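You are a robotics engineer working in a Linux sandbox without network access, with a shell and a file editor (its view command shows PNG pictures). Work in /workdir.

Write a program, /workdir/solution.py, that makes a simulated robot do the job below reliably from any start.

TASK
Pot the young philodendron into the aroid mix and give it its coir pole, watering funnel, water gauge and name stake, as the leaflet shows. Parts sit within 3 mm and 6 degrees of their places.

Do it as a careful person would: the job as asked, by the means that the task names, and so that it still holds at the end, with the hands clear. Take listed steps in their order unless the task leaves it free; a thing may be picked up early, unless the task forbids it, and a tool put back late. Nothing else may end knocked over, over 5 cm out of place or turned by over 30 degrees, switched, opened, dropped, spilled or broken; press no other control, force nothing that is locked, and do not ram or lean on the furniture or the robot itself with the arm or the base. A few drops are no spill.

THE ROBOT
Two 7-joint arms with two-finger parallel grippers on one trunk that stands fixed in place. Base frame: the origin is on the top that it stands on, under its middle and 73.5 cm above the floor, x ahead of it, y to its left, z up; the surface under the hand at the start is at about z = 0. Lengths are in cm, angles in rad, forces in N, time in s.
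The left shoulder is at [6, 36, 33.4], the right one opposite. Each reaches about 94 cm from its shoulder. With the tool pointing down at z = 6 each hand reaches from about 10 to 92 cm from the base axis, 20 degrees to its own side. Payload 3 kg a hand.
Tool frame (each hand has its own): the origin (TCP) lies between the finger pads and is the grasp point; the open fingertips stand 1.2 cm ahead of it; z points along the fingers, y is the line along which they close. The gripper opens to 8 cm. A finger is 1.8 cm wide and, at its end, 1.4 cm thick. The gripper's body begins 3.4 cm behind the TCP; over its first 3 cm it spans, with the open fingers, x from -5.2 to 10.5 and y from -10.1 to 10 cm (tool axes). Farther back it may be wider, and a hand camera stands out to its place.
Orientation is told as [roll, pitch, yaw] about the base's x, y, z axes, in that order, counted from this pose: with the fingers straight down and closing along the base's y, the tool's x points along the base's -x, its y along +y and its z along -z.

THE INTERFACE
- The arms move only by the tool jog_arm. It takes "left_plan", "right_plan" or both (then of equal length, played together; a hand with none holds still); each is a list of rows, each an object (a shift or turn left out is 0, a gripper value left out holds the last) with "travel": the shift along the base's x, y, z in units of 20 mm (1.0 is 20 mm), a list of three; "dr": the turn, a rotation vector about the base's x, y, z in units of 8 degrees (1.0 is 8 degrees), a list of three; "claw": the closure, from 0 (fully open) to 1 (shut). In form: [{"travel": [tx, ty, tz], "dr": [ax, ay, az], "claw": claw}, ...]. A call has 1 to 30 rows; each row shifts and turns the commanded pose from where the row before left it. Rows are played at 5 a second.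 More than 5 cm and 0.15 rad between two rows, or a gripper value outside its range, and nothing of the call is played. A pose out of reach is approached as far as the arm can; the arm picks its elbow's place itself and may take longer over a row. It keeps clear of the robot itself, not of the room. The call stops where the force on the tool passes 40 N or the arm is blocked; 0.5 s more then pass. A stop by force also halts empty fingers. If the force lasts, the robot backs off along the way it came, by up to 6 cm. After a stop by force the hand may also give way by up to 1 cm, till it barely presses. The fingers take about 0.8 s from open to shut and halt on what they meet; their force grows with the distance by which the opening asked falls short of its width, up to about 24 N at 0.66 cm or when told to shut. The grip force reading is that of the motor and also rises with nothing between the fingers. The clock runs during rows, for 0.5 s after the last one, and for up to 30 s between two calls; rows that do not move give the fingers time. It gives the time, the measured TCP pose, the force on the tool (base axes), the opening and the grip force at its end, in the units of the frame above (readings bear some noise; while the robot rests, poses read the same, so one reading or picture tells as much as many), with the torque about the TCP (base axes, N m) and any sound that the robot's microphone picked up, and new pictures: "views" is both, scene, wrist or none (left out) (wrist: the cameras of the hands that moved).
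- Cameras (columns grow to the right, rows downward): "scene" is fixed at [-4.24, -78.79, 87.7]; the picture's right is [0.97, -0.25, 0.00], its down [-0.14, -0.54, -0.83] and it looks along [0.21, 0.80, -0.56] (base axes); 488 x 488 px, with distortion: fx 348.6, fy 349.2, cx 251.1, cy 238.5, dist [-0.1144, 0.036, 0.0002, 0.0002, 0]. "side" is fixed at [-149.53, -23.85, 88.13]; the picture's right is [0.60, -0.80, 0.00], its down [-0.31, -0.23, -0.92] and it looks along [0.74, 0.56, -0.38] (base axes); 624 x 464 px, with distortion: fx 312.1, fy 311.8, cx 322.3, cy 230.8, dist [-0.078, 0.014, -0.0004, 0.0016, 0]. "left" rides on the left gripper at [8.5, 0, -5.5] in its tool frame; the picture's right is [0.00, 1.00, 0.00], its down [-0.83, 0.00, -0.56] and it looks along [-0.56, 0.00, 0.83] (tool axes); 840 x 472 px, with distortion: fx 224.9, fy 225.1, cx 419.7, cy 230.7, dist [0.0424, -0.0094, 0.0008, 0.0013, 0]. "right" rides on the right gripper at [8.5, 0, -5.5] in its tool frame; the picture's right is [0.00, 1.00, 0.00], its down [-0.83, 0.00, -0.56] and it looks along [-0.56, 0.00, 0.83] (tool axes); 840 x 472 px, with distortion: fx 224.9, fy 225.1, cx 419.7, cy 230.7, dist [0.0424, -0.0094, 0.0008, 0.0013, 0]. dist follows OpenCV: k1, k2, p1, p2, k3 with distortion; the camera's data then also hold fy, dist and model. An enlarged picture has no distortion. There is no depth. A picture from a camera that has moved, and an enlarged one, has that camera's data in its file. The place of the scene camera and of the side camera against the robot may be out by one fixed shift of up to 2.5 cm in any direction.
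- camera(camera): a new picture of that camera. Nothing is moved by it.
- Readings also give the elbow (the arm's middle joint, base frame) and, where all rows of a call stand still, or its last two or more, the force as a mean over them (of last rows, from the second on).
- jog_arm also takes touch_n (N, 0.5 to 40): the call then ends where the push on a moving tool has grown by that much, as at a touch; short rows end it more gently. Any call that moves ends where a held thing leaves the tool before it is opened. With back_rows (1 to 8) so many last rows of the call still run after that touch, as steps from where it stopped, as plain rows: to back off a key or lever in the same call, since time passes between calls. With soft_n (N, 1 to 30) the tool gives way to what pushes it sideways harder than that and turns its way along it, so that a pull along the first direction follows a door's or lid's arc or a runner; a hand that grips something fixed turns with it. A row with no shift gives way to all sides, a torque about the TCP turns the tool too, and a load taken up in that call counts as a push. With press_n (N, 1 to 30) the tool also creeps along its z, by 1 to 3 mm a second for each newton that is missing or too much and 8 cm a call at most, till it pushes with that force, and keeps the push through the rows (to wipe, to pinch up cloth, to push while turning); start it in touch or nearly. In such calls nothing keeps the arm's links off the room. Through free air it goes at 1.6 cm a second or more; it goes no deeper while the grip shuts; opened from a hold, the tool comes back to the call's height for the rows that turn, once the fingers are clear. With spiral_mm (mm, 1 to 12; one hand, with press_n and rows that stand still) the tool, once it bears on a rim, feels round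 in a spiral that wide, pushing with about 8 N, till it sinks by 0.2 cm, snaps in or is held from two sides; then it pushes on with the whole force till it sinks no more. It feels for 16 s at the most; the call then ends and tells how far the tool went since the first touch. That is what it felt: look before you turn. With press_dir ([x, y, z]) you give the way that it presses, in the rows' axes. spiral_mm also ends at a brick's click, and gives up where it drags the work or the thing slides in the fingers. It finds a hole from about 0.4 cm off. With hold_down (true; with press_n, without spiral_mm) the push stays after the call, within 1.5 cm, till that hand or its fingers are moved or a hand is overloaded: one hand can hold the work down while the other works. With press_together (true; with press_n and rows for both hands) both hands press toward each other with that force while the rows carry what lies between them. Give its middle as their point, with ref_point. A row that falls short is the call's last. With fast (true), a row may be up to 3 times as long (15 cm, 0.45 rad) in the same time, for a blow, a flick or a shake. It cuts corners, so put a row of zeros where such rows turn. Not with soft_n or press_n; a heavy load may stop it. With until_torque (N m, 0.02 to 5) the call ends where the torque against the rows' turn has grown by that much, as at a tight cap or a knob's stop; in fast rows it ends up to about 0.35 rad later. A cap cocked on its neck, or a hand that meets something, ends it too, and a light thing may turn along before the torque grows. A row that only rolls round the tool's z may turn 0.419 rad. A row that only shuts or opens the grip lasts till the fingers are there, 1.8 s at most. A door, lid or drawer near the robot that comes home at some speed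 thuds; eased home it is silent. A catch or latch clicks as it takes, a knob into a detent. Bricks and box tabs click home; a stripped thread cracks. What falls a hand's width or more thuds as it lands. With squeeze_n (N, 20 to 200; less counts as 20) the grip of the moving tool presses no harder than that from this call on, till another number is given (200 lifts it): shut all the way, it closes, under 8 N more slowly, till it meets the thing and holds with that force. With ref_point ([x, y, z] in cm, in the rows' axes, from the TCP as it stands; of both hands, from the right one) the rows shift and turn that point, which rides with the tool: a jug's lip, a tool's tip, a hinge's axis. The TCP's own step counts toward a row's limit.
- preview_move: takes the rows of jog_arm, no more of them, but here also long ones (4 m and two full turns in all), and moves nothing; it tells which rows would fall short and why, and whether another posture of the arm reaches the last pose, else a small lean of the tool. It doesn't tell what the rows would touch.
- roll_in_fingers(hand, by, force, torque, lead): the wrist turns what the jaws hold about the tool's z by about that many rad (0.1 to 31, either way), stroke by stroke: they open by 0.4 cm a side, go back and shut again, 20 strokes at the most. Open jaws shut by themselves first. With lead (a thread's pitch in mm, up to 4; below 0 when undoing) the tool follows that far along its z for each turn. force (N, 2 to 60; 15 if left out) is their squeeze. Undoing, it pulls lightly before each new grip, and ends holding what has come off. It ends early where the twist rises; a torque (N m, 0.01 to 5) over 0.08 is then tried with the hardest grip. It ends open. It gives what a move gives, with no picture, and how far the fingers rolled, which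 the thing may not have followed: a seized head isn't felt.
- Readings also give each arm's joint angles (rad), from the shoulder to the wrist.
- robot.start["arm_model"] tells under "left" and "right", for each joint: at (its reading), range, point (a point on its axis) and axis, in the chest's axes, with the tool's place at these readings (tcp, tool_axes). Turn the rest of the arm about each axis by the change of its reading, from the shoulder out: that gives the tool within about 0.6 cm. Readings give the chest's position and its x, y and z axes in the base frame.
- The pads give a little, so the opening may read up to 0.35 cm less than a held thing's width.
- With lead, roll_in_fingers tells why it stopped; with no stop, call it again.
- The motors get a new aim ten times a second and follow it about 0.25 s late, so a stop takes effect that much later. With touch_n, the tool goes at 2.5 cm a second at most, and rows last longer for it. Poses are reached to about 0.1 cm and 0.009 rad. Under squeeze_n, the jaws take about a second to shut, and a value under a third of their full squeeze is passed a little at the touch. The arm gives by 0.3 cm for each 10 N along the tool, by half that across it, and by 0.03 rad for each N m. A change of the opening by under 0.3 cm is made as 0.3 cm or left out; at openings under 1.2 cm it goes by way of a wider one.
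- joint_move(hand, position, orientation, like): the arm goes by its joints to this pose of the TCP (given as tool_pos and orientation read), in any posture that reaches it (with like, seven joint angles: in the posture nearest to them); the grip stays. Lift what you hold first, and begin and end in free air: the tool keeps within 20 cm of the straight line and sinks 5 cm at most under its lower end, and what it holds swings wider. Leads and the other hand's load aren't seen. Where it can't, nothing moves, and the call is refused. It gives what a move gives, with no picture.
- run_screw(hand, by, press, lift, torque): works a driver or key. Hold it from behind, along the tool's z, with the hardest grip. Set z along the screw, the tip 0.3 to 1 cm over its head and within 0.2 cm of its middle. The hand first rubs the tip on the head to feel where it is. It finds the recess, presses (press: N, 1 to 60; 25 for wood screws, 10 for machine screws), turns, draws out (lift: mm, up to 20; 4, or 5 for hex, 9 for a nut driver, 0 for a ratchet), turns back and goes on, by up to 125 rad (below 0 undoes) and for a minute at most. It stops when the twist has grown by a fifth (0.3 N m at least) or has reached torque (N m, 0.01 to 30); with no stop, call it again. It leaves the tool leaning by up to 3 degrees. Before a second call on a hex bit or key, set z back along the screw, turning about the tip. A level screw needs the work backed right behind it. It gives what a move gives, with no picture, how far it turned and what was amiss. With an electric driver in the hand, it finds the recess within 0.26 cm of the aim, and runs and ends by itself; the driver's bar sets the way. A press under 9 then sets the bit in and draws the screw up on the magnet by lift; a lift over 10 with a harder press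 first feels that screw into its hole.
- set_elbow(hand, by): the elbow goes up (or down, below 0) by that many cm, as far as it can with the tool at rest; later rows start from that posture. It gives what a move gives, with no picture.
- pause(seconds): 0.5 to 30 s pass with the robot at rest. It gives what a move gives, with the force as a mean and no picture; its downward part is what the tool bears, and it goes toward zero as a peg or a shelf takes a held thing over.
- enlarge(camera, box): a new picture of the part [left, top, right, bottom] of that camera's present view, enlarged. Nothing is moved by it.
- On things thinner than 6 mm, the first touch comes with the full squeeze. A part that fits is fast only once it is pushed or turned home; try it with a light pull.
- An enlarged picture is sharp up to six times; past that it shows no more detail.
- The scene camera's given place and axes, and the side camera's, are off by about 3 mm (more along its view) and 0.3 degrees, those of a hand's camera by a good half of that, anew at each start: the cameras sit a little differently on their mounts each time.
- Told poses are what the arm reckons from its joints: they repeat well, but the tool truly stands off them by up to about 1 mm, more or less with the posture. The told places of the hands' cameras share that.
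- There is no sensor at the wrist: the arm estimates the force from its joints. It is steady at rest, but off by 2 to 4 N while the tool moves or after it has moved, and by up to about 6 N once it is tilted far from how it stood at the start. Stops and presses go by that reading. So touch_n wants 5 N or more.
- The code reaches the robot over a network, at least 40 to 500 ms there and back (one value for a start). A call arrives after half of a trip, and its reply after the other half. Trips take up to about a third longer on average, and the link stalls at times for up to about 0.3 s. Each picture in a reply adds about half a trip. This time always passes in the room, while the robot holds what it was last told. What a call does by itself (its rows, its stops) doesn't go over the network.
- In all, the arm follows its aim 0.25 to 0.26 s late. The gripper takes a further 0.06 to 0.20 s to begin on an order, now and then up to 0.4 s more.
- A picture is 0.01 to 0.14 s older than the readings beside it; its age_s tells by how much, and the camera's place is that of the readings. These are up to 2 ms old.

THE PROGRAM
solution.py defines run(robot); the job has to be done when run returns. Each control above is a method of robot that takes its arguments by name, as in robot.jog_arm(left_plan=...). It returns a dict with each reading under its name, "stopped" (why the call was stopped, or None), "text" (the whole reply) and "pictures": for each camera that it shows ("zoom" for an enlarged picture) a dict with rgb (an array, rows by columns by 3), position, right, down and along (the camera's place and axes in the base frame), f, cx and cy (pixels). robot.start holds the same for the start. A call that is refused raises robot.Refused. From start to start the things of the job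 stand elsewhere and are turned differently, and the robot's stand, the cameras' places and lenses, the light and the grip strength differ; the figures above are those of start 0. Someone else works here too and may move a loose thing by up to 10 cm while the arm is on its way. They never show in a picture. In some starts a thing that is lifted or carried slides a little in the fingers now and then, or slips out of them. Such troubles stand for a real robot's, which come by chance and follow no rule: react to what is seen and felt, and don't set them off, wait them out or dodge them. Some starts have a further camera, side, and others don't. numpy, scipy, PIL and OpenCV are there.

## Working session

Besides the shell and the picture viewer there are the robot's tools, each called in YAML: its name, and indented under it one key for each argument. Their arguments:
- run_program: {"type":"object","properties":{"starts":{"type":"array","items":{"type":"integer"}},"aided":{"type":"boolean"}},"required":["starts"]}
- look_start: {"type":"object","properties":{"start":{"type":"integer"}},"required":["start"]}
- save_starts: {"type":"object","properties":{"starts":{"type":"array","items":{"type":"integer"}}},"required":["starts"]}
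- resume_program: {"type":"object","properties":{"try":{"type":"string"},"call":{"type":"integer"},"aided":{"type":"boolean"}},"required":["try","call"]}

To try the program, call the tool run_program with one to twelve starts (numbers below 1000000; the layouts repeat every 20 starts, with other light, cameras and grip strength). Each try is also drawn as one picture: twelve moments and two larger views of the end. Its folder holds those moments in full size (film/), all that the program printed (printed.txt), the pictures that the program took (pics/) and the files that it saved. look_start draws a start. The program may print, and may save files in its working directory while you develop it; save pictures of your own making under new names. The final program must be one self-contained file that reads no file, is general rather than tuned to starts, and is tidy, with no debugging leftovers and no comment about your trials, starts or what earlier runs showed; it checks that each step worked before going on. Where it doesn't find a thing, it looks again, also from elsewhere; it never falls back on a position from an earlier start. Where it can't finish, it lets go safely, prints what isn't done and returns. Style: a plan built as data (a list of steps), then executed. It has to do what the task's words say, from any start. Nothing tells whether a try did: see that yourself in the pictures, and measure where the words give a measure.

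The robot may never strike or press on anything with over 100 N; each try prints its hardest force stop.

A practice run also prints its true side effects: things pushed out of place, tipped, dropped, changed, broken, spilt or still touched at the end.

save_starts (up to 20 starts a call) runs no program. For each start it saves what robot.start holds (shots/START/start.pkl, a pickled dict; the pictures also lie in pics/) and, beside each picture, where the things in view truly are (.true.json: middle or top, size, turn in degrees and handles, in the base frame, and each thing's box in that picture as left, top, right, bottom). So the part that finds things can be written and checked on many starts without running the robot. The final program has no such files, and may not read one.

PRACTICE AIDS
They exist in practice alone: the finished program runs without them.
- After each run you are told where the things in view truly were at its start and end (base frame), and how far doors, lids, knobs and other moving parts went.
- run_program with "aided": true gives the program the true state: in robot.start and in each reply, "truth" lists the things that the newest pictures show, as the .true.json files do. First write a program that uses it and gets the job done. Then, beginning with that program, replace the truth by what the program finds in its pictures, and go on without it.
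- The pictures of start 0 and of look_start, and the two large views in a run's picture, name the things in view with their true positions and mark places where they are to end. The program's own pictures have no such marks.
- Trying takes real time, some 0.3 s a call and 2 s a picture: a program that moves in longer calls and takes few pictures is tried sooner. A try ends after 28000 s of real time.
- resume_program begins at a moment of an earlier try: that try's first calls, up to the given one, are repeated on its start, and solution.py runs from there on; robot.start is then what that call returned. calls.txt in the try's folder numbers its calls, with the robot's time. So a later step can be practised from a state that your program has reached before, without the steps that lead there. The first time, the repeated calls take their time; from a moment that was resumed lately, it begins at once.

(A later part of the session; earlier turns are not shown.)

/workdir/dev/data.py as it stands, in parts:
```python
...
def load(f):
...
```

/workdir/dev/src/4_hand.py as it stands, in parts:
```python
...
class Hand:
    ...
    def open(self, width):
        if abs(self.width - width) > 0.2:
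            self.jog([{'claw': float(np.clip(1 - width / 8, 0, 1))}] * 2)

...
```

```bash
cd /workdir; cat dev/src/4_hand.py dev/src/5_bench.py
```

```text
# ---------------------------------------------------------------- the arms

class Arm:
    """Kinematics of one arm, for judging stances before going there."""

    LEAST_WRIST_BEND = 0.2

    def __init__(self, model, chest):
        self.rest = np.array(model['at'])
        self.limits = np.array(model['range'])
        self.limits[5, 0] = max(self.limits[5, 0], self.LEAST_WRIST_BEND)
        self.points = moved(chest, np.array(model['point']))
        self.axes = np.array(model['axis']) @ chest[:3, :3].T
        tool = np.eye(4)
        tool[:3, :3] = np.array(model['tool_axes']).T
        tool[:3, 3] = model['tcp']
        self.tool = chest @ tool
        roll_sense = -np.sign(self.axes[6] @ self.tool[:3, 2])
        self.middle_yaw = roll_sense * self.limits[6].mean()

    def stances(self, poses, lean=0.0):
        """The stances of tool poses, each with the yaw that the wrist can take."""
        angles = Rotation.from_matrix((poses @ FINGERS_DOWN)[:, :3, :3]).as_euler('xyz')
        out = poses[:, :3, 3] - self.points[0]
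        angles[:, 2] = wrapped(angles[:, 2], np.arctan2(out[:, 1], out[:, 0]) + self.middle_yaw + lean)
        return np.c_[poses[:, :3, 3], angles]

    def chain(self, joints):
        frame = np.tile(np.eye(4), (len(joints), 1, 1))
        points, axes = [], []
        for point, axis, turn in zip(self.points, self.axes, (joints - self.rest).T):
            points.append(frame[:, :3, :3] @ point + frame[:, :3, 3])
            axes.append(frame[:, :3, :3] @ axis)
            step = np.tile(np.eye(4), (len(joints), 1, 1))
            step[:, :3, :3] = Rotation.from_rotvec(np.outer(turn, axis)).as_matrix()
            step[:, :3, 3] = point - step[:, :3, :3] @ point
            frame = frame @ step
        return np.stack(points, 1), np.stack(axes, 1), frame @ self.tool

    def solve(self, stances):
        """The joints' places at each stance, and the least room left to a joint's limit."""
        first = self.stances(self.tool[None])
        joints = np.tile(self.rest, (len(stances), 1))
        ease = np.array([1, 1, 1, 0, 1, 0, 0]) * 0.3
        for share in np.minimum(1, np.arange(1, 19) / 10):
            goal = tool_poses(first + share * (stances - first))
            points, axes, tool = self.chain(joints)
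            turn = Rotation.from_matrix(goal[:, :3, :3] @ tool[:, :3, :3].swapaxes(1, 2)).as_rotvec()
            error = np.c_[(goal - tool)[:, :3, 3] / 30, turn]
            jacobian = np.concatenate([np.cross(axes, tool[:, None, :3, 3] - points) / 30, axes], 2)
            pull = (self.rest - joints) * ease
            wanted = error - np.einsum('nj,nji->ni', pull, jacobian)
            normal = jacobian.swapaxes(1, 2) @ jacobian + 1e-3 * np.eye(6)
            joints = joints + pull + (jacobian @ np.linalg.solve(normal, wanted[..., None]))[..., 0]
        room = np.minimum(joints - self.limits[:, 0], self.limits[:, 1] - joints).min(1)
        return points, np.where(np.linalg.norm(error, axis=1) < 0.02, room, -1.0)


def hand_boxes(opening):
    """The gripper as boxes in the tool's frame: fingers first."""
    boxes = []
    for side in (-1, 1):
        for inner, outer, back, front in ((0, 1.4, -0.5, 1.2), (0.9, 3.0, -3.4, -0.5)):
            low, high = sorted(side * (opening / 2 + y) for y in (inner, outer))
            boxes.append(((-0.9, low, back), (0.9, high, front)))
    return boxes + [((-2.1, -10.2, -10.3), (2.1, 10.2, -3.4)), ((-5.2, -1.6, -8.3), (-2.1, 1.6, -4.4)),
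                    ((6.8, -1.6, -7.8), (10.5, 1.6, -3.8)), ((2.1, -1.2, -12.0), (8.5, 1.2, -7.8)),
                    ((-3.0, -9.5, -14.0), (3.0, 9.5, -12.0))]


class Hand:
    """One gripper with its arm and its camera."""

    PAD_FACE = np.array([(0.84, 0, 1.09), (0.84, 0.946, 1.09), (0.84, 0.946, -0.42), (0.84, 0, -0.42)])
    SQUEEZE = 20

    def __init__(self, robot, side):
        self.robot, self.side = robot, side
        self.reading = robot.start
        chest = np.eye(4)
        chest[:3, :3] = np.array(robot.start['chest axes']).T
        chest[:3, 3] = robot.start['chest position']
        self.arm = Arm(robot.start['arm_model'][side], chest)
        self.yaw = self.arm.stances(self.arm.tool[None])[0, 5]
        self.outward = 1 if side == 'left' else -1
        self.wide = robot.start['pictures'].get(side) or robot.camera(camera=side)['pictures'][side]
        self.mount = inverse(self.tool) @ camera_pose(self.wide)
        self.correction = np.eye(4)
        self.board_colour = None
        self.load = None

    @property
    def stance(self):
        stance = np.r_[self.reading[self.side + '_tool_pos'], self.reading[self.side + '_orientation']]
        stance[5] = wrapped(stance[5], self.yaw)
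        return stance

    @property
    def tool(self):
        return tool_poses(self.stance)[0]

    @property
    def lens(self):
        return self.mount @ self.correction

    @property
    def width(self):
        return self.reading[self.side + '_gripper_width']

    def balls(self, stances, opening):
        """Centres and radii of balls that cover hand and forearm, and the room in the joints."""
        tools = tool_poses(stances)
        skin = np.concatenate([lattice(low, high, 1.7) for low, high in hand_boxes(opening)])
        flange = np.array([(0, 0, z) for z in (-16.0, -19.0, -22.0)])
        joints, room = self.arm.solve(stances)
        links = [tools[:, :3, 3] - 20.7 * tools[:, :3, 2], joints[:, 5], joints[:, 3]]
        wrist = [links[0] + t * (links[1] - links[0]) for t in (0.5, 1)]
        forearm = [links[1] + t * (links[2] - links[1]) for t in np.linspace(0.1, 1, 8)]
        centres = np.concatenate([moved(tools, np.r_[skin, flange]), np.stack(wrist + forearm, 1)], 1)
        radii = np.r_[np.where(skin[:, 2] < -3, 0.1, 0), np.full(3, 5.2), np.full(10, 7.0)]
        return centres, radii, room

    def jog(self, rows, **options):
        self.reading = self.robot.jog_arm(**{self.side + '_plan': rows}, **options)
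        return self.reading['stopped']

    def glide(self, goal, pace=None, **options):
        """A straight move that starts and ends softly; gives the reason if it was stopped."""
        pace = pace or (2.2 if self.load else 3.2)
        start = self.stance
        change = goal - start
        count = max(np.linalg.norm(change[:3]) / pace, np.abs(change[3:]).sum() / 0.11)
        shares = np.minimum(1.0, 0.4 * np.arange(1, math.ceil(count) + 3))
        shares = np.cumsum(np.r_[0, np.minimum(shares, shares[::-1])]) if count > 1 else np.arange(2)
        path = start + np.outer(shares / shares[-1], change)
        tools = tool_poses(path)
        turns = Rotation.from_matrix(tools[1:, :3, :3] @ tools[:-1, :3, :3].swapaxes(1, 2)).as_rotvec()
        rows = [{'travel': (shift / 2).tolist(), 'dr': (turn / (8 * DEG)).tolist()}
                for shift, turn in zip(np.diff(path[:, :3], axis=0), turns)]
        for first in range(0, len(rows), 30):
            self.yaw = path[min(first + 15, len(rows)), 5]
            stopped = self.jog(rows[first:first + 30], **options)
            self.yaw = self.stance[5]
            if stopped:
                return stopped
        return None

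    def move(self, goal, pace=None, **options):
        """A straight move that has to arrive."""
        if (np.abs(goal - self.stance) * (1, 1, 1, 10, 10, 10)).max() < 0.02:
            return
        stopped = self.glide(goal, pace, **options)
        if stopped:
            raise Trouble(f'the {self.side} hand was stopped: {stopped}')
        if (np.abs(goal - self.stance) * (1, 1, 1, 10, 10, 10)).max() > 0.7:
            raise Trouble(f'the {self.side} hand fell short of its goal')

    def settle(self):
        self.reading = self.robot.pause(seconds=0.5)

    def open(self, width):
        if abs(self.width - width) > 0.2:
            self.jog([{'claw': float(np.clip(1 - width / 8, 0, 1))}] * 2)

    def shut(self):
        self.jog([{'claw': 1.0}] * 4, squeeze_n=self.SQUEEZE)

    def frame(self, points):
        """The box in the camera's picture that takes in some points given in the tool's axes."""
        seen = moved(inverse(self.lens), points)
        flat = seen[:, :2] / np.maximum(seen[:, 2:], 0.5)
        out = np.minimum((flat ** 2).sum(1, keepdims=True), 5)
        k1, k2 = self.wide.get('dist', (0, 0))[:2]
        size = np.array(self.wide['rgb'].shape[1::-1])
        pixels = flat * (1 + k1 * out + k2 * out ** 2) * self.wide['f'] + (self.wide['cx'], self.wide['cy'])
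        low, high = np.clip(pixels.min(0), 0, size) - 10, np.clip(pixels.max(0), 0, size) + 10
        half = np.maximum((high - low) / 2, (70, 40))
        half = np.minimum(np.maximum(half, half[::-1] * (1.3, 0.56)), size * (0.36, 0.5))
        middle = np.clip((low + high) / 2, half, size - half)
        return [int(value) for value in (*(middle - half), *(middle + half))]

    def look(self, points):
        """A picture, taken at rest and enlarged on some points."""
        self.settle()
        box = self.frame(moved(inverse(self.tool), points))
        return View(self.robot.enlarge(camera=self.side, box=box)['pictures']['zoom'], self)

    def calibrate(self):
        """Finds how the camera truly sits by the edges of the finger pads; tells whether it did."""
        self.open(6.0)
        face = self.PAD_FACE + (0, self.width / 2, 0)
        pads = Shape('pads', [Piece('pad', face * (1, side, 1), None) for side in (-1, 1)])
        view = self.look(moved(self.tool, pads.points * 1.1))
        view.hidden[:] = 0
        for side in (-1, 1):
            bumps = lattice((0.8, -0.4, -1), (0.9, 0.4, 1.6), 9) + (0, side * self.width / 2, 0)
            fill(view.hidden, view.pixels(moved(inverse(self.mount), bumps)), 1)
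        fit = fit_edges([view], pads, lambda values, _: inverse(self.mount @ nudge(values)),
                        np.zeros(6), [0.17] * 3 + [0.003] * 3, reach=0.6, rounds=7)
        if fit.support > 0.6:
            self.correction = nudge(fit.values)
        return fit.support > 0.6


# ---------------------------------------------------------------- keeping clear

Grasp = namedtuple('Grasp', 'grip hold pick place')
HOVER = 6.0


def holds(shape, grip):
    """A grip's tool poses in the thing's axes, by pitch and heading, and the cost of each."""
    liked, least, most = grip.pitches
    pitches = np.arange(least, most + 1, 5)
    poses = np.array([[pose(*grip.point, 0, pitch * DEG, yaw * DEG) @ FINGERS_DOWN @ pose(z=-grip.ahead)
                       for yaw in grip.headings] for pitch in pitches])
    cost = np.zeros(poses.shape[:2]) + np.abs(pitches - liked)[:, None] / 8
    points = moved(inverse(poses), shape.skin()[::2])
    for opening, back in [(grip.width + 0.3, 0)] + [(grip.opening, back) for back in (0, 1.5, 3, 4.5)]:
        for low, high in hand_boxes(opening):
            cost[((points + (0, 0, back) > low) & (points + (0, 0, back) < high)).all(-1).any(-1)] = np.inf
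    return poses, cost


class Bench:
    """What stands where, and which ways are free."""

    EASEL_FOOT = 17.8
    EASEL_SLOPE = 60 * DEG
    EASEL_HEIGHT = 27.0

    def __init__(self):
        self.board = None
        self.planter = None
        self.blocks = []
        self.fitted = []
        self.loose = []

    @property
    def level(self):
        return self.board.at[2, 3]

    def on_board(self, point, margin=0.0):
        return (np.abs(moved(inverse(self.board.at), point[None])[0, :2]) < BOARD.points[-1, :2] - margin).all()

    def floor(self, point):
        return self.level - BOARD_THICKNESS * (not self.on_board(point))

    def things(self):
        return [self.planter] + self.blocks + self.fitted + self.loose

    def clearance(self, centres, radii, skip=None):
        """For each row of balls, the least gap to the things and to the leaflet's easel behind the board."""
        if not self.board:
            return (centres[..., 2] - radii).min(1) - self.EASEL_HEIGHT
        ahead = centres[..., 0] - self.board.at[0, 3] - self.EASEL_FOOT
        slope = centres[..., 2] * math.cos(self.EASEL_SLOPE) - ahead * math.sin(self.EASEL_SLOPE)
        gaps = (np.maximum(slope, centres[..., 2] - self.EASEL_HEIGHT) - radii).min(1)
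        x, y, z = np.moveaxis(centres.astype(np.float32), -1, 0)
        radii = radii.astype(np.float32)
        for thing in self.things():
            if thing is not skip:
                for cx, cy, top, radius in thing.columns().astype(np.float32):
                    out, up = np.hypot(x - cx, y - cy) - radius, z - top
                    gap = np.hypot(np.maximum(out, 0), np.maximum(up, 0)) - radii
                    gaps = np.minimum(gaps, gap.min(1))
        return gaps

    def strain(self, hand, stances, opening, skip=None):
        """How tight each stance is: 0 with room all round, infinite where it can't be taken."""
        centres, radii, room = hand.balls(stances, opening)
        gap = self.clearance(centres, radii, skip)
        low = (centres[..., 2] - radii).min(1) - [self.floor(stance[:3]) for stance in stances]
        tight = np.maximum(0, 3 - gap) ** 2 + 100 * np.maximum(0, 0.25 - room) ** 2
        return np.where((gap > 0.1) & (low > 0.03) & (room > 0.03), tight, np.inf)

    def judge(self, hand, tools, cost, opening, skip):
        """The stance for each tool pose, by the better way round for the wrist, and its strain."""
        poses = tools.reshape(-1, 4, 4)
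        worthwhile = (-poses[:, 2, 2] > math.cos(76 * DEG)) & np.isfinite(cost.ravel())
        stances = hand.arm.stances(poses)
        strains = np.full(len(poses), np.inf)
        for lean in (0, 35 * DEG, -35 * DEG):
            other = hand.arm.stances(poses, lean)
            rows = np.flatnonzero(worthwhile & ((np.abs(other[:, 5] - stances[:, 5]) > 1) | (lean == 0)))
            if len(rows):
                strain = self.strain(hand, other[rows], opening, skip)
                better = rows[strain < strains[rows]]
                stances[better], strains[rows] = other[better], np.minimum(strain, strains[rows])
        return stances.reshape(*cost.shape, 6), strains.reshape(cost.shape)

    def grasp(self, hand, thing, seat):
        """The best way to take a thing that also lets the hand put it on a seat, or None."""
        options = []
        for rank, grip in enumerate(thing.shape.grips):
            poses, cost = holds(thing.shape, grip)
            picks, at_pick = self.judge(hand, thing.at @ poses, cost, grip.opening, thing)
            usable = np.isfinite(at_pick).any(1, keepdims=True) & np.isfinite(cost)
            places, at_place = self.judge(hand, seat.at @ poses, np.where(usable, 0, np.inf), grip.release, thing)
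            swing = np.abs(picks[:, :, None, 5] - places[:, None, :, 5])
            total = (cost + at_pick)[:, :, None] + (at_place + 0.1 * np.abs(places[..., 5]))[:, None] + 0.3 * swing
            if not thing.shape.is_round:
                total += np.where(np.eye(len(grip.headings)), 0, np.inf)
            for p, i, j in np.argwhere(np.isfinite(total)):
                options.append((total[p, i, j] + 6 * rank, Grasp(grip, poses[p, i], picks[p, i], places[p, j])))
        blocked = set()
        for _, grasp in sorted(options, key=lambda option: option[0]):
            ends = [(grasp.pick, grasp.grip.opening), (grasp.place, grasp.grip.release)]
            if not any(stance.tobytes() in blocked for stance, _ in ends):
                shut = {stance.tobytes() for stance, opening in ends if not self.passable(hand, stance, opening, thing)}
                if not shut:
                    return grasp
                blocked |= shut
        return None

    def passable(self, hand, stance, opening, skip):
        """Whether the hand can come to a stance along its fingers, and rise from it."""
        hover = backed(stance, HOVER)
        way = np.array([(stance + hover) / 2, hover, raised(stance, 6), raised(hover, 7)])
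        return np.isfinite(self.strain(hand, way, opening, skip)).all()

    def route(self, hand, goal):
        """Stances that lead up, across and down to a goal, no higher and no farther round than need be."""
        start = hand.stance
        between = (start + goal) / 2
        out = np.r_[between[:2] - hand.arm.points[0, :2], 0, 0, 0, 0]
        out /= np.linalg.norm(out)
        upright = between * (1, 1, 1, 0, 0, 1)
        best, most = None, -np.inf
        for via in (between, upright, between + 8 * out, upright + 8 * out, upright + 16 * out, upright - 8 * out):
            across = np.r_[np.linspace(start, via, 13), np.linspace(via, goal, 13)[1:]]
            across[:, 2] = max(start[2], goal[2])
            across[:, 2] += self.headroom(hand, across)
            room = hand.arm.solve(across)[1]
            room = (room - np.minimum(0, np.linspace(room[0], room[-1], len(room)))).min()
            if room > most + 0.02:
                best, most = [across[0], across[12], across[-1], goal], room
                if via is between:
                    del best[1]
            if most > 0.04:
                break
        return best

    def headroom(self, hand, stances):
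        """How much higher a row of stances has to be to pass over everything, with the hand's load."""
        centres, radii, _ = hand.balls(stances, hand.width)
        if hand.load:
            carried = moved(tool_poses(stances) @ hand.load.at, hand.load.shape.points[::3])
            centres, radii = np.concatenate([centres, carried], 1), np.r_[radii, np.zeros(carried.shape[1])]
        last, wanted = len(stances) - 1, None
        for extra in np.arange(0, 40, 1.5):
            gaps = self.clearance(centres + (0, 0, extra), radii)
            if self.board:
                gaps = np.minimum(gaps, (centres[..., 2] + extra - radii).min(1) - self.level)
            if wanted is None:
                wanted = np.clip(np.interp(range(last + 1), (0, 3, last - 3, last), (gaps[0], 2.5, 2.5, gaps[-1])), 1, 2.5)
            if (gaps > wanted - 0.01).all():
                break
        return extra
```

```bash
cd /workdir; cat dev/src/old/6_job_aided.py
```

```text
import pickle, os
NAMES = {'planter': ('planter', (0, 0, 5.5)), 'philodendron': ('philodendron', (-0.33, -1.83, 7.6)),
         'water gauge': ('gauge', (0, 0, 3.9)), 'name stake': ('stake', (0, 0, 3.55)),
         'pole section': ('pole', (0, 0, 4.5)), 'funnel': ('funnel', (0, 0, 2.4))}


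class Slip(Exception): pass


class Spy:
    def __init__(self, robot):
        self.robot = robot; self.start = robot.start; self.Refused = robot.Refused
        self.truth = list(robot.start['truth']); self.tag = ''; self.n = 0; self.log = []; self.last = robot.start; self.calls = 0
    def __getattr__(self, name):
        def call(**kw):
            out = getattr(self.robot, name)(**kw)
            self.calls += 1
            if out.get('stopped') and 'as was asked' not in out['stopped']: print(self.last[('left' if 'left_plan' in kw else 'right') + '_tool_pos'], out[('left' if 'left_plan' in kw else 'right') + '_tool_pos'], self.tag, end=''); print('   stopped', self.calls, out['stopped'][:90])
            for line in out['text'].split('\n'):
                if 'sound' in line.lower() or 'hear' in line.lower() or 'thud' in line.lower(): print('   >>', self.calls, line[:150])
            if 'left_tool_pos' in out:
                self.last = out
                self.log.append((self.tag, {k: v for k, v in out.items() if k not in ('pictures', 'truth')}))
            if out.get('pictures'):
                self.truth = out['truth']
                for c, pic in out['pictures'].items():
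                    self.n += 1
                    f = 'd%03d_%s' % (self.n, self.tag)
                    cv2.imwrite(f + '.png', pic['rgb'][..., ::-1])
                    meta = {k: v for k, v in pic.items() if k != 'rgb'}
                    pickle.dump(dict(meta=meta, truth=out['truth'], side=kw.get('camera'), box=kw.get('box'),
                                     reading={k: v for k, v in self.last.items() if k not in ('pictures', 'truth', 'arm_model')}), open(f + '.pkl', 'wb'))
            return out
        return call
    def true(self, shape):
        key, c = NAMES[shape.name]
        out = []
        for t in self.truth:
            if key in t['name']:
                at = pose(*t['centre'], yaw=t['yaw'] * DEG * (not shape.round)) @ pose(*(-np.array(c)))
                if t['tilt'] < 3 and abs(at[2, 3] - 0.9) < 0.11: at[2, 3] = 0.9
                out.append((at, t))
        return out


class Job:
    def __init__(self, robot):
        self.robot = robot
        self.hands = {side: Hand(robot, side) for side in ('left', 'right')}
        self.bench = Bench()

    def travel(self, hand, goal):
        for stance in self.bench.route(hand, goal):
            if np.abs(stance - hand.stance).max() > 0.05 and hand.glide(stance):
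                raise Trouble('the arm was stopped on its way')
        if np.abs(goal - hand.stance).max() > 0.3: print('   short', (goal - hand.stance).round(2))

    def aim(self, hand, target, distance, yaw, pitch):
        turn = pose(pitch=pitch, yaw=yaw) @ FINGERS_DOWN
        lens = hand.lens(turn)
        return np.r_[target - lens[:3, 3] - distance * (lens[:3, 2] - 0.12 * lens[:3, 1]), 0, pitch, yaw]

    def park(self, hand):
        self.travel(hand, np.array([38, 48 * hand.outward, 38, 0, 0, 0.0]))

    def find_planter(self, hand):
        self.travel(hand, np.array([46, 8 * hand.outward, 36, 0, Hand.LENS_TILT, 0.0]))
        self.robot.tag = 'first'; hand.look()
        self.bench.planter = Thing(PLANTER, self.robot.true(PLANTER)[0][0])
        self.bench.middle = self.bench.planter.at[:2, 3].copy()

    def calibrate(self, hand):
        top = self.bench.planter.at[:3, 3] + (0, 0, 9)
        for yaw, distance, pitch in ((0, 32, 34), (-75, 22, 20), (-150, 22, 34), (65, 22, 10)):
            self.travel(hand, self.aim(hand, top, distance, yaw * DEG * hand.outward, pitch * DEG))
            hand.settle()
            self.robot.tag = 'calib_' + hand.side; hand.look(moved(self.bench.planter.at, PLANTER.pieces[1].points * (1.1, 1.1, 1)))
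        hand.correction = np.eye(4)

    def survey(self, hand):
        x, y = self.bench.middle
        self.travel(hand, np.array([x + 11, y + 23 * hand.outward, 30, 0, Hand.LENS_TILT, 0.0]))
        self.robot.tag = 'survey_' + hand.side
        hand.look(np.array([(x - 15, y - 2 * hand.outward, 1), (x + 18, y + 48 * hand.outward, 1), (x + 18, y - 14 * hand.outward, 1)]))
        self.refresh()

    def refresh(self):
        loose = []
        for shape in (PLANT, GAUGE, STAKE, POLE, FUNNEL):
            for at, t in self.robot.true(shape):
                if np.hypot(*(at[:2, 3] - self.bench.planter.at[:2, 3])) > 7.5:
                    loose.append(Thing(shape, at))
                    if t['tilt'] > 4: print('   TILTED', t)
        seen = {t.shape.name for t in loose}
        loose += [t for t in self.bench.loose if t.shape.name not in seen and t.shape.grips]
        x, y = self.bench.middle
        self.bench.loose = loose + [Thing(HOLDER, pose(x + 8.1, y + 30, 0.9, yaw=-90 * DEG)), Thing(REST, pose(x - 6, y + 30, 0.9))]

    def seen(self, thing):
        found = self.robot.true(thing.shape)
        return min(found, key=lambda f: apart(f[0], thing.at)) if found else (None, None)

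    def do(self, step):
        hand, bench = self.hands[step.hand], self.bench
        key = NAMES[step.shape.name][0]
        other = self.hands['left' if step.hand == 'right' else 'right']
        if other.stance[1] * other.outward < 45: self.park(other)
        hand.open(8)
        self.survey(hand)
        seat = bench.planter.at @ step.seat
        thing = min((t for t in bench.loose if t.shape is step.shape), key=lambda t: apart(t.at, seat))
        if self.seen(thing)[1] is None or self.seen(thing)[1]['tilt'] > 5:
            print('   LYING', self.seen(thing)[1])
            if self.seen(thing)[1]:
                for yaw in (0, -70 * hand.outward):
                    self.travel(hand, self.aim(hand, np.array(self.seen(thing)[1]['centre']), 26, yaw * DEG, 30 * DEG))
                    self.robot.tag = 'lying_' + key; hand.look(np.array(self.seen(thing)[1]['centre']) + lattice((-7, -7, -2), (7, 7, 2), 20))
            raise Trouble('lying')
        grasp = None
        stages = [13.0 if key != 'philodendron' else 10.0, 5.5]
        while stages:
            grasp = grasp or bench.grasp(hand, thing, seat)
            if not grasp: raise Trouble('no grasp')
            hand.open(grasp.grip.opening)
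            self.travel(hand, raised(grasp.pick, stages[0]))
            self.robot.tag = ('top_' if stages[0] > 6 else 'hover_') + key; hand.look(outline(thing) if stages[0] < 6 else thing.at[:3, 3] + lattice((-10, -10, 0), (10, 10, 8), 30))
            at, t = self.seen(thing)
            if at is not None and apart(at, thing.at) < 0.3:
                stages.pop(0); continue
            print('   MOVED at', stages[0], thing.at[:3, 3].round(1), t and t['centre'])
            self.robot.tag = 'moved_' + key; hand.look(); at, t = self.seen(thing); self.refresh(); grasp = None
            thing = min((t for t in bench.loose if t.shape is step.shape), key=lambda t: apart(t.at, at))
        if hand.glide(grasp.pick, 1.2, touch_n=8): raise Trouble('touched')
        hand.settle()
        self.robot.tag = 'around_' + key; hand.look(outline(thing))
        at, t = self.seen(thing)
        if apart(at, thing.at) > 0.15: print('   MOVED2', thing.at[:3, 3].round(1), t)
        hand.shut()
        bench.loose.remove(thing)
        hand.load = Thing(thing.shape, inverse(hand.tool) @ thing.at)
        def held(tag):
            expect = Thing(thing.shape, hand.tool @ hand.load.at)
            self.robot.tag = tag + '_' + key; hand.look(outline(expect))
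            at, t = self.seen(expect)
            if at is None: print('   UNSEEN', tag, hand.width); return
            off = at[:3, 3] - expect.at[:3, 3]
            dyaw = wrapped(heading(at) - heading(expect.at)) / DEG * (not thing.shape.round)
            if np.abs(off).max() > 0.17 or t['tilt'] > 1: print('   SLID', (hand.tool[:3, :3].T @ off).round(2), 'z %.2f tilt' % off[2], t['tilt'], 'dyaw %.0f' % dyaw, 'w', hand.width)
            return off
        if hand.glide(raised(hand.stance, 3.5), 1.2): raise Slip()
        goal = seat if not thing.shape.round else seat @ pose(yaw=grasp.place[5] + heading(hand.tool @ hand.load.at) - hand.stance[5] - heading(seat))
        place = hand.arm.stances((goal @ inverse(hand.load.at))[None])[0]
        place[5] = wrapped(place[5], grasp.place[5])
        try: self.travel(hand, raised(place, step.depth + 2.5))
        except Trouble: raise Slip()
        hand.settle()
        if hand.width < 0.2:
            self.robot.tag = 'lost_' + key; hand.look()
            print('   LOST', self.robot.true(thing.shape)); hand.load = None
            return False
        self.robot.tag = 'over_' + key; hand.look(np.r_[outline(bench.planter), outline(Thing(thing.shape, seat))])
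        at, t = self.seen(bench.planter)
        if at is not None and apart(at, bench.planter.at) > 0.15: print('   PLANTER MOVED', t)
        off = held('high')
        if off is not None and np.abs(off).max() > 0.12: place[:3] -= off * ((1.9, 1.9, 1) if key == 'philodendron' else 1)
        hand.glide(raised(place, step.depth + 0.8), 1.0)
        hand.settle()
        self.robot.tag = 'near_' + key; hand.look(np.r_[outline(Thing(thing.shape, hand.tool @ hand.load.at)), outline(Thing(thing.shape, seat))])
        hand.glide(raised(place, -0.15), 0.3, touch_n=6)
        gap = hand.stance[2] - place[2]
        if gap > 0.25:
            print('   STUCK', round(gap, 2))
            hand.jog([{}] * 3, press_n=10, press_dir=[0, 0, -1], spiral_mm=4)
            print('   spiral', (hand.stance - place)[:3].round(2), str(hand.reading['stopped'])[:150], hand.reading['text'].split('\n')[-1][:200])
        hand.open(grasp.grip.release)
        hand.load = None
        placed = Thing(thing.shape, seat)
        hand.glide(raised(hand.stance, 6.0), 1.2)
        hand.settle()
        self.robot.tag = 'done_' + key; hand.look(outline(placed))
        at, t = self.seen(placed)
        if apart(at, seat) > 0.18 or t['tilt'] or key == 'philodendron': print(key, 'p%.0f gap %.2f' % (grasp.pick[4] / DEG, gap), (at[:3, 3] - seat[:3, 3]).round(2), t['tilt'], t['yaw'] if not thing.shape.round else '')
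        bench.fitted.append(placed)
        return True


def run(robot):
    robot = Spy(robot)
    job = Job(robot)
    left, right = job.hands['left'], job.hands['right']
    try:
        job.park(right)
        job.find_planter(left)
        job.calibrate(left)
        job.park(left)
        job.calibrate(right)
        for step in PLAN:
            for _ in range(3):
                try:
                    if job.do(step): break
                except Slip:
                    h = job.hands[step.hand]; print('SLIP', step.title, 'w', h.width); h.load = None; robot.tag = 'slip'; h.look()
                    h.glide(raised(h.stance, 5))
                except Trouble as e:
                    print('TROUBLE', step.title, e)
                    h = job.hands[step.hand]; h.open(8); h.load = None; h.glide(raised(h.stance, 8))
                    if step.shape is POLE: return
                    break
        job.park(right)
    finally:
        pickle.dump(robot.log, open('log.pkl', 'wb'))
        print('time', robot.last['time'], 'calls', robot.calls, 'pics', robot.n)
```

View /workdir/start0/pics/000_scene.png

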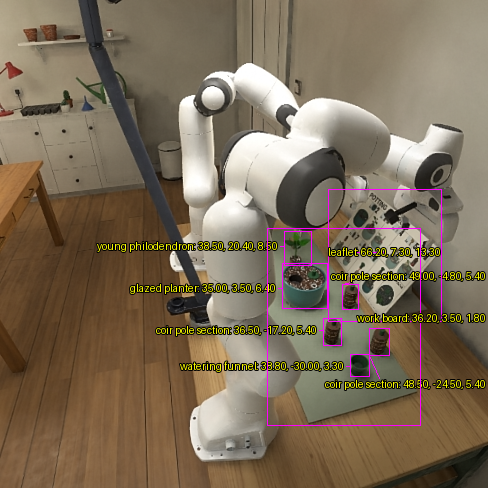

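```bash
cd /workdir; cat dev/data.py dev/t_det.py dev/t_plan.py dev/mont.py; ls runs; ls runs/015_start1 | head -100; ls shots; python -c "
import pickle
l=pickle.load(open('dev/layouts.pkl','rb'))
print(type(l)); 
for k in list(l)[:2]: print(k, l[k])
"
```

```text
import pickle, glob, sys, os, time, numpy as np
SRC='/workdir/dev/src/'
for f in ('1_geometry','2_shapes','3_vision','4_hand'): exec(compile(open(f'{SRC}{f}.py').read(),f,'exec'))
np.set_printoptions(precision=3,suppress=True,linewidth=200)
NAMES = {'planter': ('planter', (0, 0, 5.5)), 'philodendron': ('philodendron', (-0.33, -1.83, 7.6)),
         'water gauge': ('gauge', (0, 0, 3.9)), 'name stake': ('stake', (0, 0, 3.55)),
         'pole section': ('pole', (0, 0, 4.5)), 'funnel': ('funnel', (0, 0, 2.4))}
class H: pass
_H={}
CAL=pickle.load(open('/workdir/dev/cal.pkl','rb')) if os.path.exists('/workdir/dev/cal.pkl') else {}
def hand_of(run, side):
    if (run,side) not in _H:
        h=H(); h.side=side; h.mount=None; h.correction=np.eye(4); h.white=None
        if (run,side) in CAL: h.correction=nudge(CAL[run,side]['mount']); h.board_colour=CAL[run,side].get('white')
        _H[run,side]=h
    return _H[run,side]
def load(f):
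    f=f[:-4]; d=pickle.load(open(f+'.pkl','rb')); pic=dict(d['meta']); pic['rgb']=cv2.imread(f+'.png')[...,::-1]
    side=d['side']; run=f.split('/')[-2]; h=hand_of(run,side); r=d['reading']
    h.width=r[side+'_gripper_width']; tool=tool_poses(np.r_[r[side+'_tool_pos'],r[side+'_orientation']])[0]
    if h.mount is None:
        t=34.2*DEG; h.mount=np.eye(4); h.mount[:3,:3]=[[0,-math.cos(t),-math.sin(t)],[1,0,0],[0,-math.sin(t),math.cos(t)]]
        h.mount[:3,3]=(8.5,0,-5.5) if side=='left' else (8.52,0,-5.34)
    v=View(pic,h); v.truth=d['truth']; v.name='/'.join(f.split('/')[-2:]); v.tool=v.told@inverse(h.mount); v.width=h.width; v.run=run; v.side=side; v.pic=pic
    return v
def true(v, shape):
    key,c=NAMES[shape.name]; out=[]
    for t in v.truth:
        if key in t['name']:
            at=pose(*t['centre'],yaw=t['yaw']*DEG*(not shape.round))@pose(*(-np.array(c)))
            if t['tilt']<3 and abs(at[2,3]-0.9)<0.11: at[2,3]=0.9
            out.append((at,t))
    return out
def files(pat, runs='*'): return [f for f in sorted(glob.glob(f'/workdir/runs/{runs}/d[0-9]*_{pat}.pkl')) if 'dist' not in pickle.load(open(f,'rb'))['meta']]
def overlay(v, shape, seen, gain=None, reach=4):
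    im=v.rgb[...,::-1]*(gain or 110/max(20,v.rgb.mean())); im=np.clip(im,0,255).astype(np.uint8).copy()
    im[v.hidden>0]=im[v.hidden>0]*0.6+(60,0,0)
    pts,px,n,_=v.contour(shape,seen)
    for p in px: cv2.circle(im,tuple(np.round(p*16).astype(int)),14,(0,255,255),-1,cv2.LINE_AA,4)
    cv2.putText(im,v.name,(3,14),0,0.5,(255,255,0),1)
    return im
def sheet(ims, cols=2, scale=1.0, out='/workdir/view/a.png'):
    ims=[cv2.resize(i,None,fx=scale,fy=scale,interpolation=cv2.INTER_AREA) for i in ims]
    h=max(i.shape[0] for i in ims); w=max(i.shape[1] for i in ims); M=np.zeros(((len(ims)+cols-1)//cols*h,cols*w,3),np.uint8)
    for k,i in enumerate(ims): M[k//cols*h:k//cols*h+i.shape[0],k%cols*w:k%cols*w+i.shape[1]]=i
    cv2.imwrite(out,M)
exec(open('/workdir/dev/data.py').read())
from collections import defaultdict
R=defaultdict(list); miss=defaultdict(list); t0=time.time()
for f in files(sys.argv[1])[::int(sys.argv[2])]:
    if (f.split('/')[-2],'left') not in CAL: continue
    v=load(f); ref=true(load(files('calib_left',v.run)[0]),PLANTER)[0][0]; x,y=ref[:2,3]
    top=Shape('top',PLANTER.pieces[1:2])
    fitted=[Thing(Q,a) for Q in (PLANT,GAUGE,STAKE,POLE,FUNNEL) for a,u in true(v,Q) if np.hypot(*(a[:2,3]-ref[:2,3]))<7.5]
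    v=v.cover([Thing(top,ref)]+fitted)
    for S in (PLANT,POLE,FUNNEL,GAUGE,HOLDER,REST):
        T=[pose(x+8,y+30,.9,yaw=-90*DEG)] if S is HOLDER else [pose(x-5,y+30,.9)] if S is REST else [a for a,u in true(v,S) if np.hypot(*(a[:2,3]-ref[:2,3]))>7.5 and u['tilt']<3]
        got=set()
        for spot in v.spots(*S.mark,.9)[:8]:
            P=v.ray(spot,3)
            if not (x-25<P[0]<x+24 and abs(P[1]-y)<52): continue
            sc,at=search(v,S,spot,.9)
            if sc<.2: continue
            su,at2=locate([v],S,at,[.5,.5,.03,1e-4,1e-4,1e-4 if S.round else .1])
            d=[apart(at2,a) for a in T]
            if d and min(d)<1.0:
                k=int(np.argmin(d)); got.add(k); R[S.name,'true'].append((sc,su,apart(at,T[k]),d[k],abs(wrapped(heading(at2)-heading(T[k])))/DEG*(S is PLANT)))
                if sc<.35: print('low',v.name,S.name,'%.2f %.2f'%(sc,su),spot)
            else:
                R[S.name,'false'].append((sc,su))
                if sc>.35 and S.grips: print('false',v.name,S.name,'%.2f %.2f'%(sc,su),spot)
        for k,a in enumerate(T):
            px=v.pixels(moved(inverse(v.camera)@a,S.points))
            if k not in got and (px>0).all() and (px<(840,474)).all(): print('miss',v.name,S.name,px.mean(0).round())
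for k in sorted(R): print(k,len(R[k]),np.percentile(R[k],[0,10,50,90,100],axis=0).T.round(2).tolist())
print(time.time()-t0)
import pickle, json, time, sys, numpy as np
exec(open('/workdir/solution.py').read())
np.set_printoptions(precision=1, suppress=True, linewidth=160)
class Fake:
    class Refused(Exception): pass
for s in map(int, sys.argv[1:]):
    f=Fake(); f.start=pickle.load(open(f'/workdir/shots/{s}/start.pkl','rb'))
    import glob
    T=[]
    for g in glob.glob(f'/workdir/shots/{s}/pics/*true.json'):
        for t in json.load(open(g))['things']:
            if not any(u['centre']==t['centre'] for u in T): T.append(t)
    f.start['truth']=T
    if not any("planter" in t["name"] for t in T): continue
    r=Spy(f); job=Job(r); b=job.bench
    b.planter=Thing(PLANTER, r.true(PLANTER)[0][0]); b.middle=b.planter.at[:2,3].copy(); job.refresh()
    out=f'{s:2d} '; t0=time.time()
    for step in PLAN:
        seat=b.planter.at@step.seat
        c=[t for t in b.loose if t.shape is step.shape]
        if c:
            th=min(c,key=lambda t:apart(t.at,seat)); h=job.hands[step.hand]
            g=b.grasp(h,th,seat)
            if g is None: out+=' NONE |'
            else:
                ga=[b.clearance(*h.balls(x[None],w)[:2],th)[0] for x,w in ((g.pick,g.grip.opening),(g.place,g.grip.release))]
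                out+=' p%d %d>%d c%.1f,%.1f |'%(round(g.pick[4]/DEG),round(g.pick[5]/DEG),round(g.place[5]/DEG),*np.minimum(ga,9))
            b.loose.remove(th)
        else: out+=' - |'
        b.fitted.append(Thing(step.shape,seat))
    print(out,'%.0fs'%(time.time()-t0))
import sys,cv2,numpy as np
# usage: mont.py out cols [scale=..] files...
out=sys.argv[1]; cols=int(sys.argv[2]); fs=sys.argv[3:]; sc=1.0
if fs[0].startswith('scale='): sc=float(fs[0][6:]); fs=fs[1:]
ims=[cv2.imread(f) for f in fs]
ims=[cv2.resize(i,None,fx=sc,fy=sc,interpolation=cv2.INTER_AREA if sc<1 else cv2.INTER_CUBIC) for i in ims]
h=max(i.shape[0] for i in ims); w=max(i.shape[1] for i in ims)
rows=(len(ims)+cols-1)//cols
M=np.zeros((rows*h,cols*w,3),np.uint8)
for k,(i,f) in enumerate(zip(ims,fs)):
    M[k//cols*h:k//cols*h+i.shape[0],k%cols*w:k%cols*w+i.shape[1]]=i
    cv2.putText(M,'/'.join(f.split('/')[-2:])[-40:],(k%cols*w+3,k//cols*h+13),0,0.45,(0,255,255),1)
cv2.imwrite(out,M)
003_start0
004_start0
005_start0
006_start18
007_start15
008_start15
009_start15
010_start6
011_start4
012_start0
012_start5
013_start16
014_start16
014_start3
015_start1
015_start2
015_start3
015_start4
015_start6
015_start7
calls.txt
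d001_first.pkl
d001_first.png
d002_calib_left.pkl
d002_calib_left.png
d003_calib_left.pkl
d003_calib_left.png
d004_calib_left.pkl
d004_calib_left.png
d005_calib_left.pkl
d005_calib_left.png
d006_calib_right.pkl
d006_calib_right.png
d007_calib_right.pkl
d007_calib_right.png
d008_calib_right.pkl
d008_calib_right.png
d009_calib_right.pkl
d009_calib_right.png
d010_survey_left.pkl
d010_survey_left.png
d011_top_philodendron.pkl
d011_top_philodendron.png
d012_hover_philodendron.pkl
d012_hover_philodendron.png
d013_around_philodendron.pkl
d013_around_philodendron.png
d014_slip.pkl
d014_slip.png
d015_survey_left.pkl
d015_survey_left.png
d016_lying_philodendron.pkl
d016_lying_philodendron.png
d017_lying_philodendron.pkl
d017_lying_philodendron.png
d018_survey_left.pkl
d018_survey_left.png
d019_top_gauge.pkl
d019_top_gauge.png
d020_hover_gauge.pkl
d020_hover_gauge.png
d021_around_gauge.pkl
d021_around_gauge.png
d022_over_gauge.pkl
d022_over_gauge.png
d023_high_gauge.pkl
d023_high_gauge.png
d024_near_gauge.pkl
d024_near_gauge.png
d025_done_gauge.pkl
d025_done_gauge.png
d026_survey_left.pkl
d026_survey_left.png
d027_lying_stake.pkl
d027_lying_stake.png
d028_lying_stake.pkl
d028_lying_stake.png
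d029_survey_right.pkl
d029_survey_right.png
d030_top_pole.pkl
d030_top_pole.png
d031_hover_pole.pkl
d031_hover_pole.png
d032_around_pole.pkl
d032_around_pole.png
d033_over_pole.pkl
d033_over_pole.png
d034_high_pole.pkl
d034_high_pole.png
d035_near_pole.pkl
d035_near_pole.png
d036_done_pole.pkl
d036_done_pole.png
d037_survey_right.pkl
d037_survey_right.png
d038_top_pole.pkl
d038_top_pole.png
d039_hover_pole.pkl
d039_hover_pole.png
d040_around_pole.pkl
d040_around_pole.png
d041_over_pole.pkl
d041_over_pole.png
d042_high_pole.pkl
d042_high_pole.png
d043_near_pole.pkl
d043_near_pole.png
d044_done_pole.pkl
d044_done_pole.png
d045_survey_right.pkl
d045_survey_right.png
d046_top_pole.pkl
d046_top_pole.png
d047_hover_pole.pkl
d047_hover_pole.png
d048_around_pole.pkl
d048_around_pole.png
d049_over_pole.pkl
d049_over_pole.png
d050_high_pole.pkl
0
1
10
11
12
13
14
15
16
17
18
19
2
3
4
5
6
7
8
9
<class 'dict'>
0 [{'name': 'young philodendron', 'centre': [38.5, 20.4, 8.5], 'size': [10.1, 8.1, 15.2], 'yaw': 165.0, 'tilt': 0, 'foot_top_z': [0.9, 16.1], 'box': [440, 227, 452, 252]}, {'name': 'coir pole section', 'centre': [36.5, -17.2, 5.4], 'size': [4.2, 4.2, 9.0], 'yaw': 131.0, 'tilt': 0, 'foot_top_z': [0.9, 9.9], 'box': [503, 253, 513, 270]}, {'name': 'coir pole section', 'centre': [48.5, -24.5, 5.4], 'size': [4.2, 4.2, 9.0], 'yaw': 71.0, 'tilt': 0, 'foot_top_z': [0.9, 9.9], 'box': [519, 250, 530, 265]}, {'name': 'coir pole section', 'centre': [49.0, -4.8, 5.4], 'size': [4.2, 4.2, 9.0], 'yaw': -92.0, 'tilt': 0, 'foot_top_z': [0.9, 9.9], 'box': [485, 241, 495, 256]}, {'name': 'watering funnel', 'centre': [38.8, -30.0, 3.3], 'size': [5.2, 5.2, 4.8], 'yaw': -170.0, 'tilt': 0, 'foot_top_z': [0.9, 5.7], 'box': [528, 263, 538, 275]}, {'name': 'water gauge', 'centre': [48.5, 39.6, 4.8], 'size':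 [2.0, 2.0, 7.8], 'yaw': -157.0, 'tilt': 0, 'foot_top_z': [0.9, 8.7]}, {'name': 'bamboo name stake', 'centre': [43.1, 33.5, 4.9], 'size': [3.6, 0.4, 7.1], 'yaw': -90.0, 'tilt': 2, 'foot_top_z': [1.3, 8.4], 'box': [424, 231, 430, 239]}, {'name': 'leaflet', 'centre': [66.2, 7.3, 13.3], 'size': [42.0, 19.3, 26.5], 'yaw': -91.0, 'tilt': 0, 'foot_top_z': [0.0, 26.5], 'box': [440, 197, 519, 255]}, {'name': 'glazed planter', 'centre': [35.0, 3.5, 6.4], 'size': [15.0, 15.0, 11.0], 'yaw': -90.0, 'tilt': 0, 'foot_top_z': [0.9, 11.9], 'box': [457, 240, 486, 264]}, {'name': 'work board', 'centre': [36.2, 3.5, 1.8], 'size': [88.0, 32.5, 3.5], 'yaw': -90.0, 'tilt': 0, 'foot_top_z': [0.0, 3.5], 'box': [411, 233, 536, 289]}]
1 [{'name': 'young philodendron', 'centre': [31.9, 11.8, 8.5], 'size': [10.1, 8.1, 15.2], 'yaw': 131.0, 'tilt': 0, 'foot_top_z': [0.9, 16.1], 'box': [325, 215, 347, 257]}, {'name': 'coir pole section', 'centre': [50.7, -14.9, 5.4], 'size': [4.2, 4.2, 9.0], 'yaw': 141.0, 'tilt': 0, 'foot_top_z': [0.9, 9.9], 'box': [393, 283, 409, 309]}, {'name': 'coir pole section', 'centre': [48.8, -35.4, 5.4], 'size': [4.2, 4.2, 9.0], 'yaw': 96.0, 'tilt': 0, 'foot_top_z': [0.9, 9.9], 'box': [399, 338, 420, 367]}, {'name': 'coir pole section', 'centre': [47.9, -27.5, 5.4], 'size': [4.2, 4.2, 9.0], 'yaw': -80.0, 'tilt': 0, 'foot_top_z': [0.9, 9.9], 'box': [392, 315, 410, 343]}, {'name': 'watering funnel', 'centre': [29.8, -46.4, 3.3], 'size': [5.2, 5.2, 4.8], 'yaw': -129.0, 'tilt': 0, 'foot_top_z': [0.9, 5.7], 'box': [333, 381, 354, 407]}, {'name': 'water gauge', 'centre': [42.0, 25.0, 4.8], 'size': [2.0, 2.0, 7.8], 'yaw': -133.0, 'tilt': 0, 'foot_top_z': [0.9, 8.7]}, {'name': 'bamboo name stake', 'centre': [43.1, 18.5, 4.9], 'size': [3.6, 0.4, 7.1], 'yaw': -90.0, 'tilt': 2, 'foot_top_z':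 [1.3, 8.4]}, {'name': 'leaflet', 'centre': [65.6, -12.7, 13.3], 'size': [42.0, 19.3, 26.5], 'yaw': -88.0, 'tilt': 0, 'foot_top_z': [0.0, 26.5], 'box': [424, 201, 516, 357]}, {'name': 'glazed planter', 'centre': [35.0, -11.5, 6.4], 'size': [15.0, 15.0, 11.0], 'yaw': -90.0, 'tilt': 0, 'foot_top_z': [0.9, 11.9], 'box': [327, 262, 374, 312]}, {'name': 'work board', 'centre': [36.2, -11.5, 1.8], 'size': [88.0, 32.5, 3.5], 'yaw': -90.0, 'tilt': 0, 'foot_top_z': [0.0, 3.5], 'box': [303, 219, 443, 440]}]
```

```bash
cd /workdir; python dev/mont.py view/a.png 3 scale=0.6 runs/015_start2/d0{01,10,12,13,14,15,16,17}*.png runs/015_start2/d0{20,21,22,23}*.png; ls runs/015_start2 | grep png | tr '\n' ' '
```

```text
d001_first.png d002_calib_left.png d003_calib_left.png d004_calib_left.png d005_calib_left.png d006_calib_right.png d007_calib_right.png d008_calib_right.png d009_calib_right.png d010_survey_left.png d011_top_philodendron.png d012_hover_philodendron.png d013_around_philodendron.png d014_over_philodendron.png d015_high_philodendron.png d016_near_philodendron.png d017_done_philodendron.png d018_survey_left.png d019_top_gauge.png d020_hover_gauge.png d021_around_gauge.png d022_over_gauge.png d023_high_gauge.png d024_near_gauge.png d025_done_gauge.png d026_survey_left.png d027_top_stake.png d028_hover_stake.png d029_around_stake.png d030_over_stake.png d031_high_stake.png d032_near_stake.png d033_done_stake.png d034_survey_right.png d035_top_pole.png d036_hover_pole.png d037_around_pole.png d038_over_pole.png d039_high_pole.png d040_near_pole.png d041_done_pole.png d042_survey_right.png d043_top_pole.png d044_hover_pole.png d045_around_pole.png d046_over_pole.png d047_high_pole.png d048_near_pole.png d049_done_pole.png d050_survey_right.png d051_top_pole.png d052_hover_pole.png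 d053_around_pole.png d054_over_pole.png d055_high_pole.png d056_near_pole.png d057_done_pole.png d058_survey_right.png d059_top_funnel.png d060_hover_funnel.png d061_around_funnel.png d062_over_funnel.png d063_high_funnel.png d064_near_funnel.png d065_done_funnel.png film.png 
```

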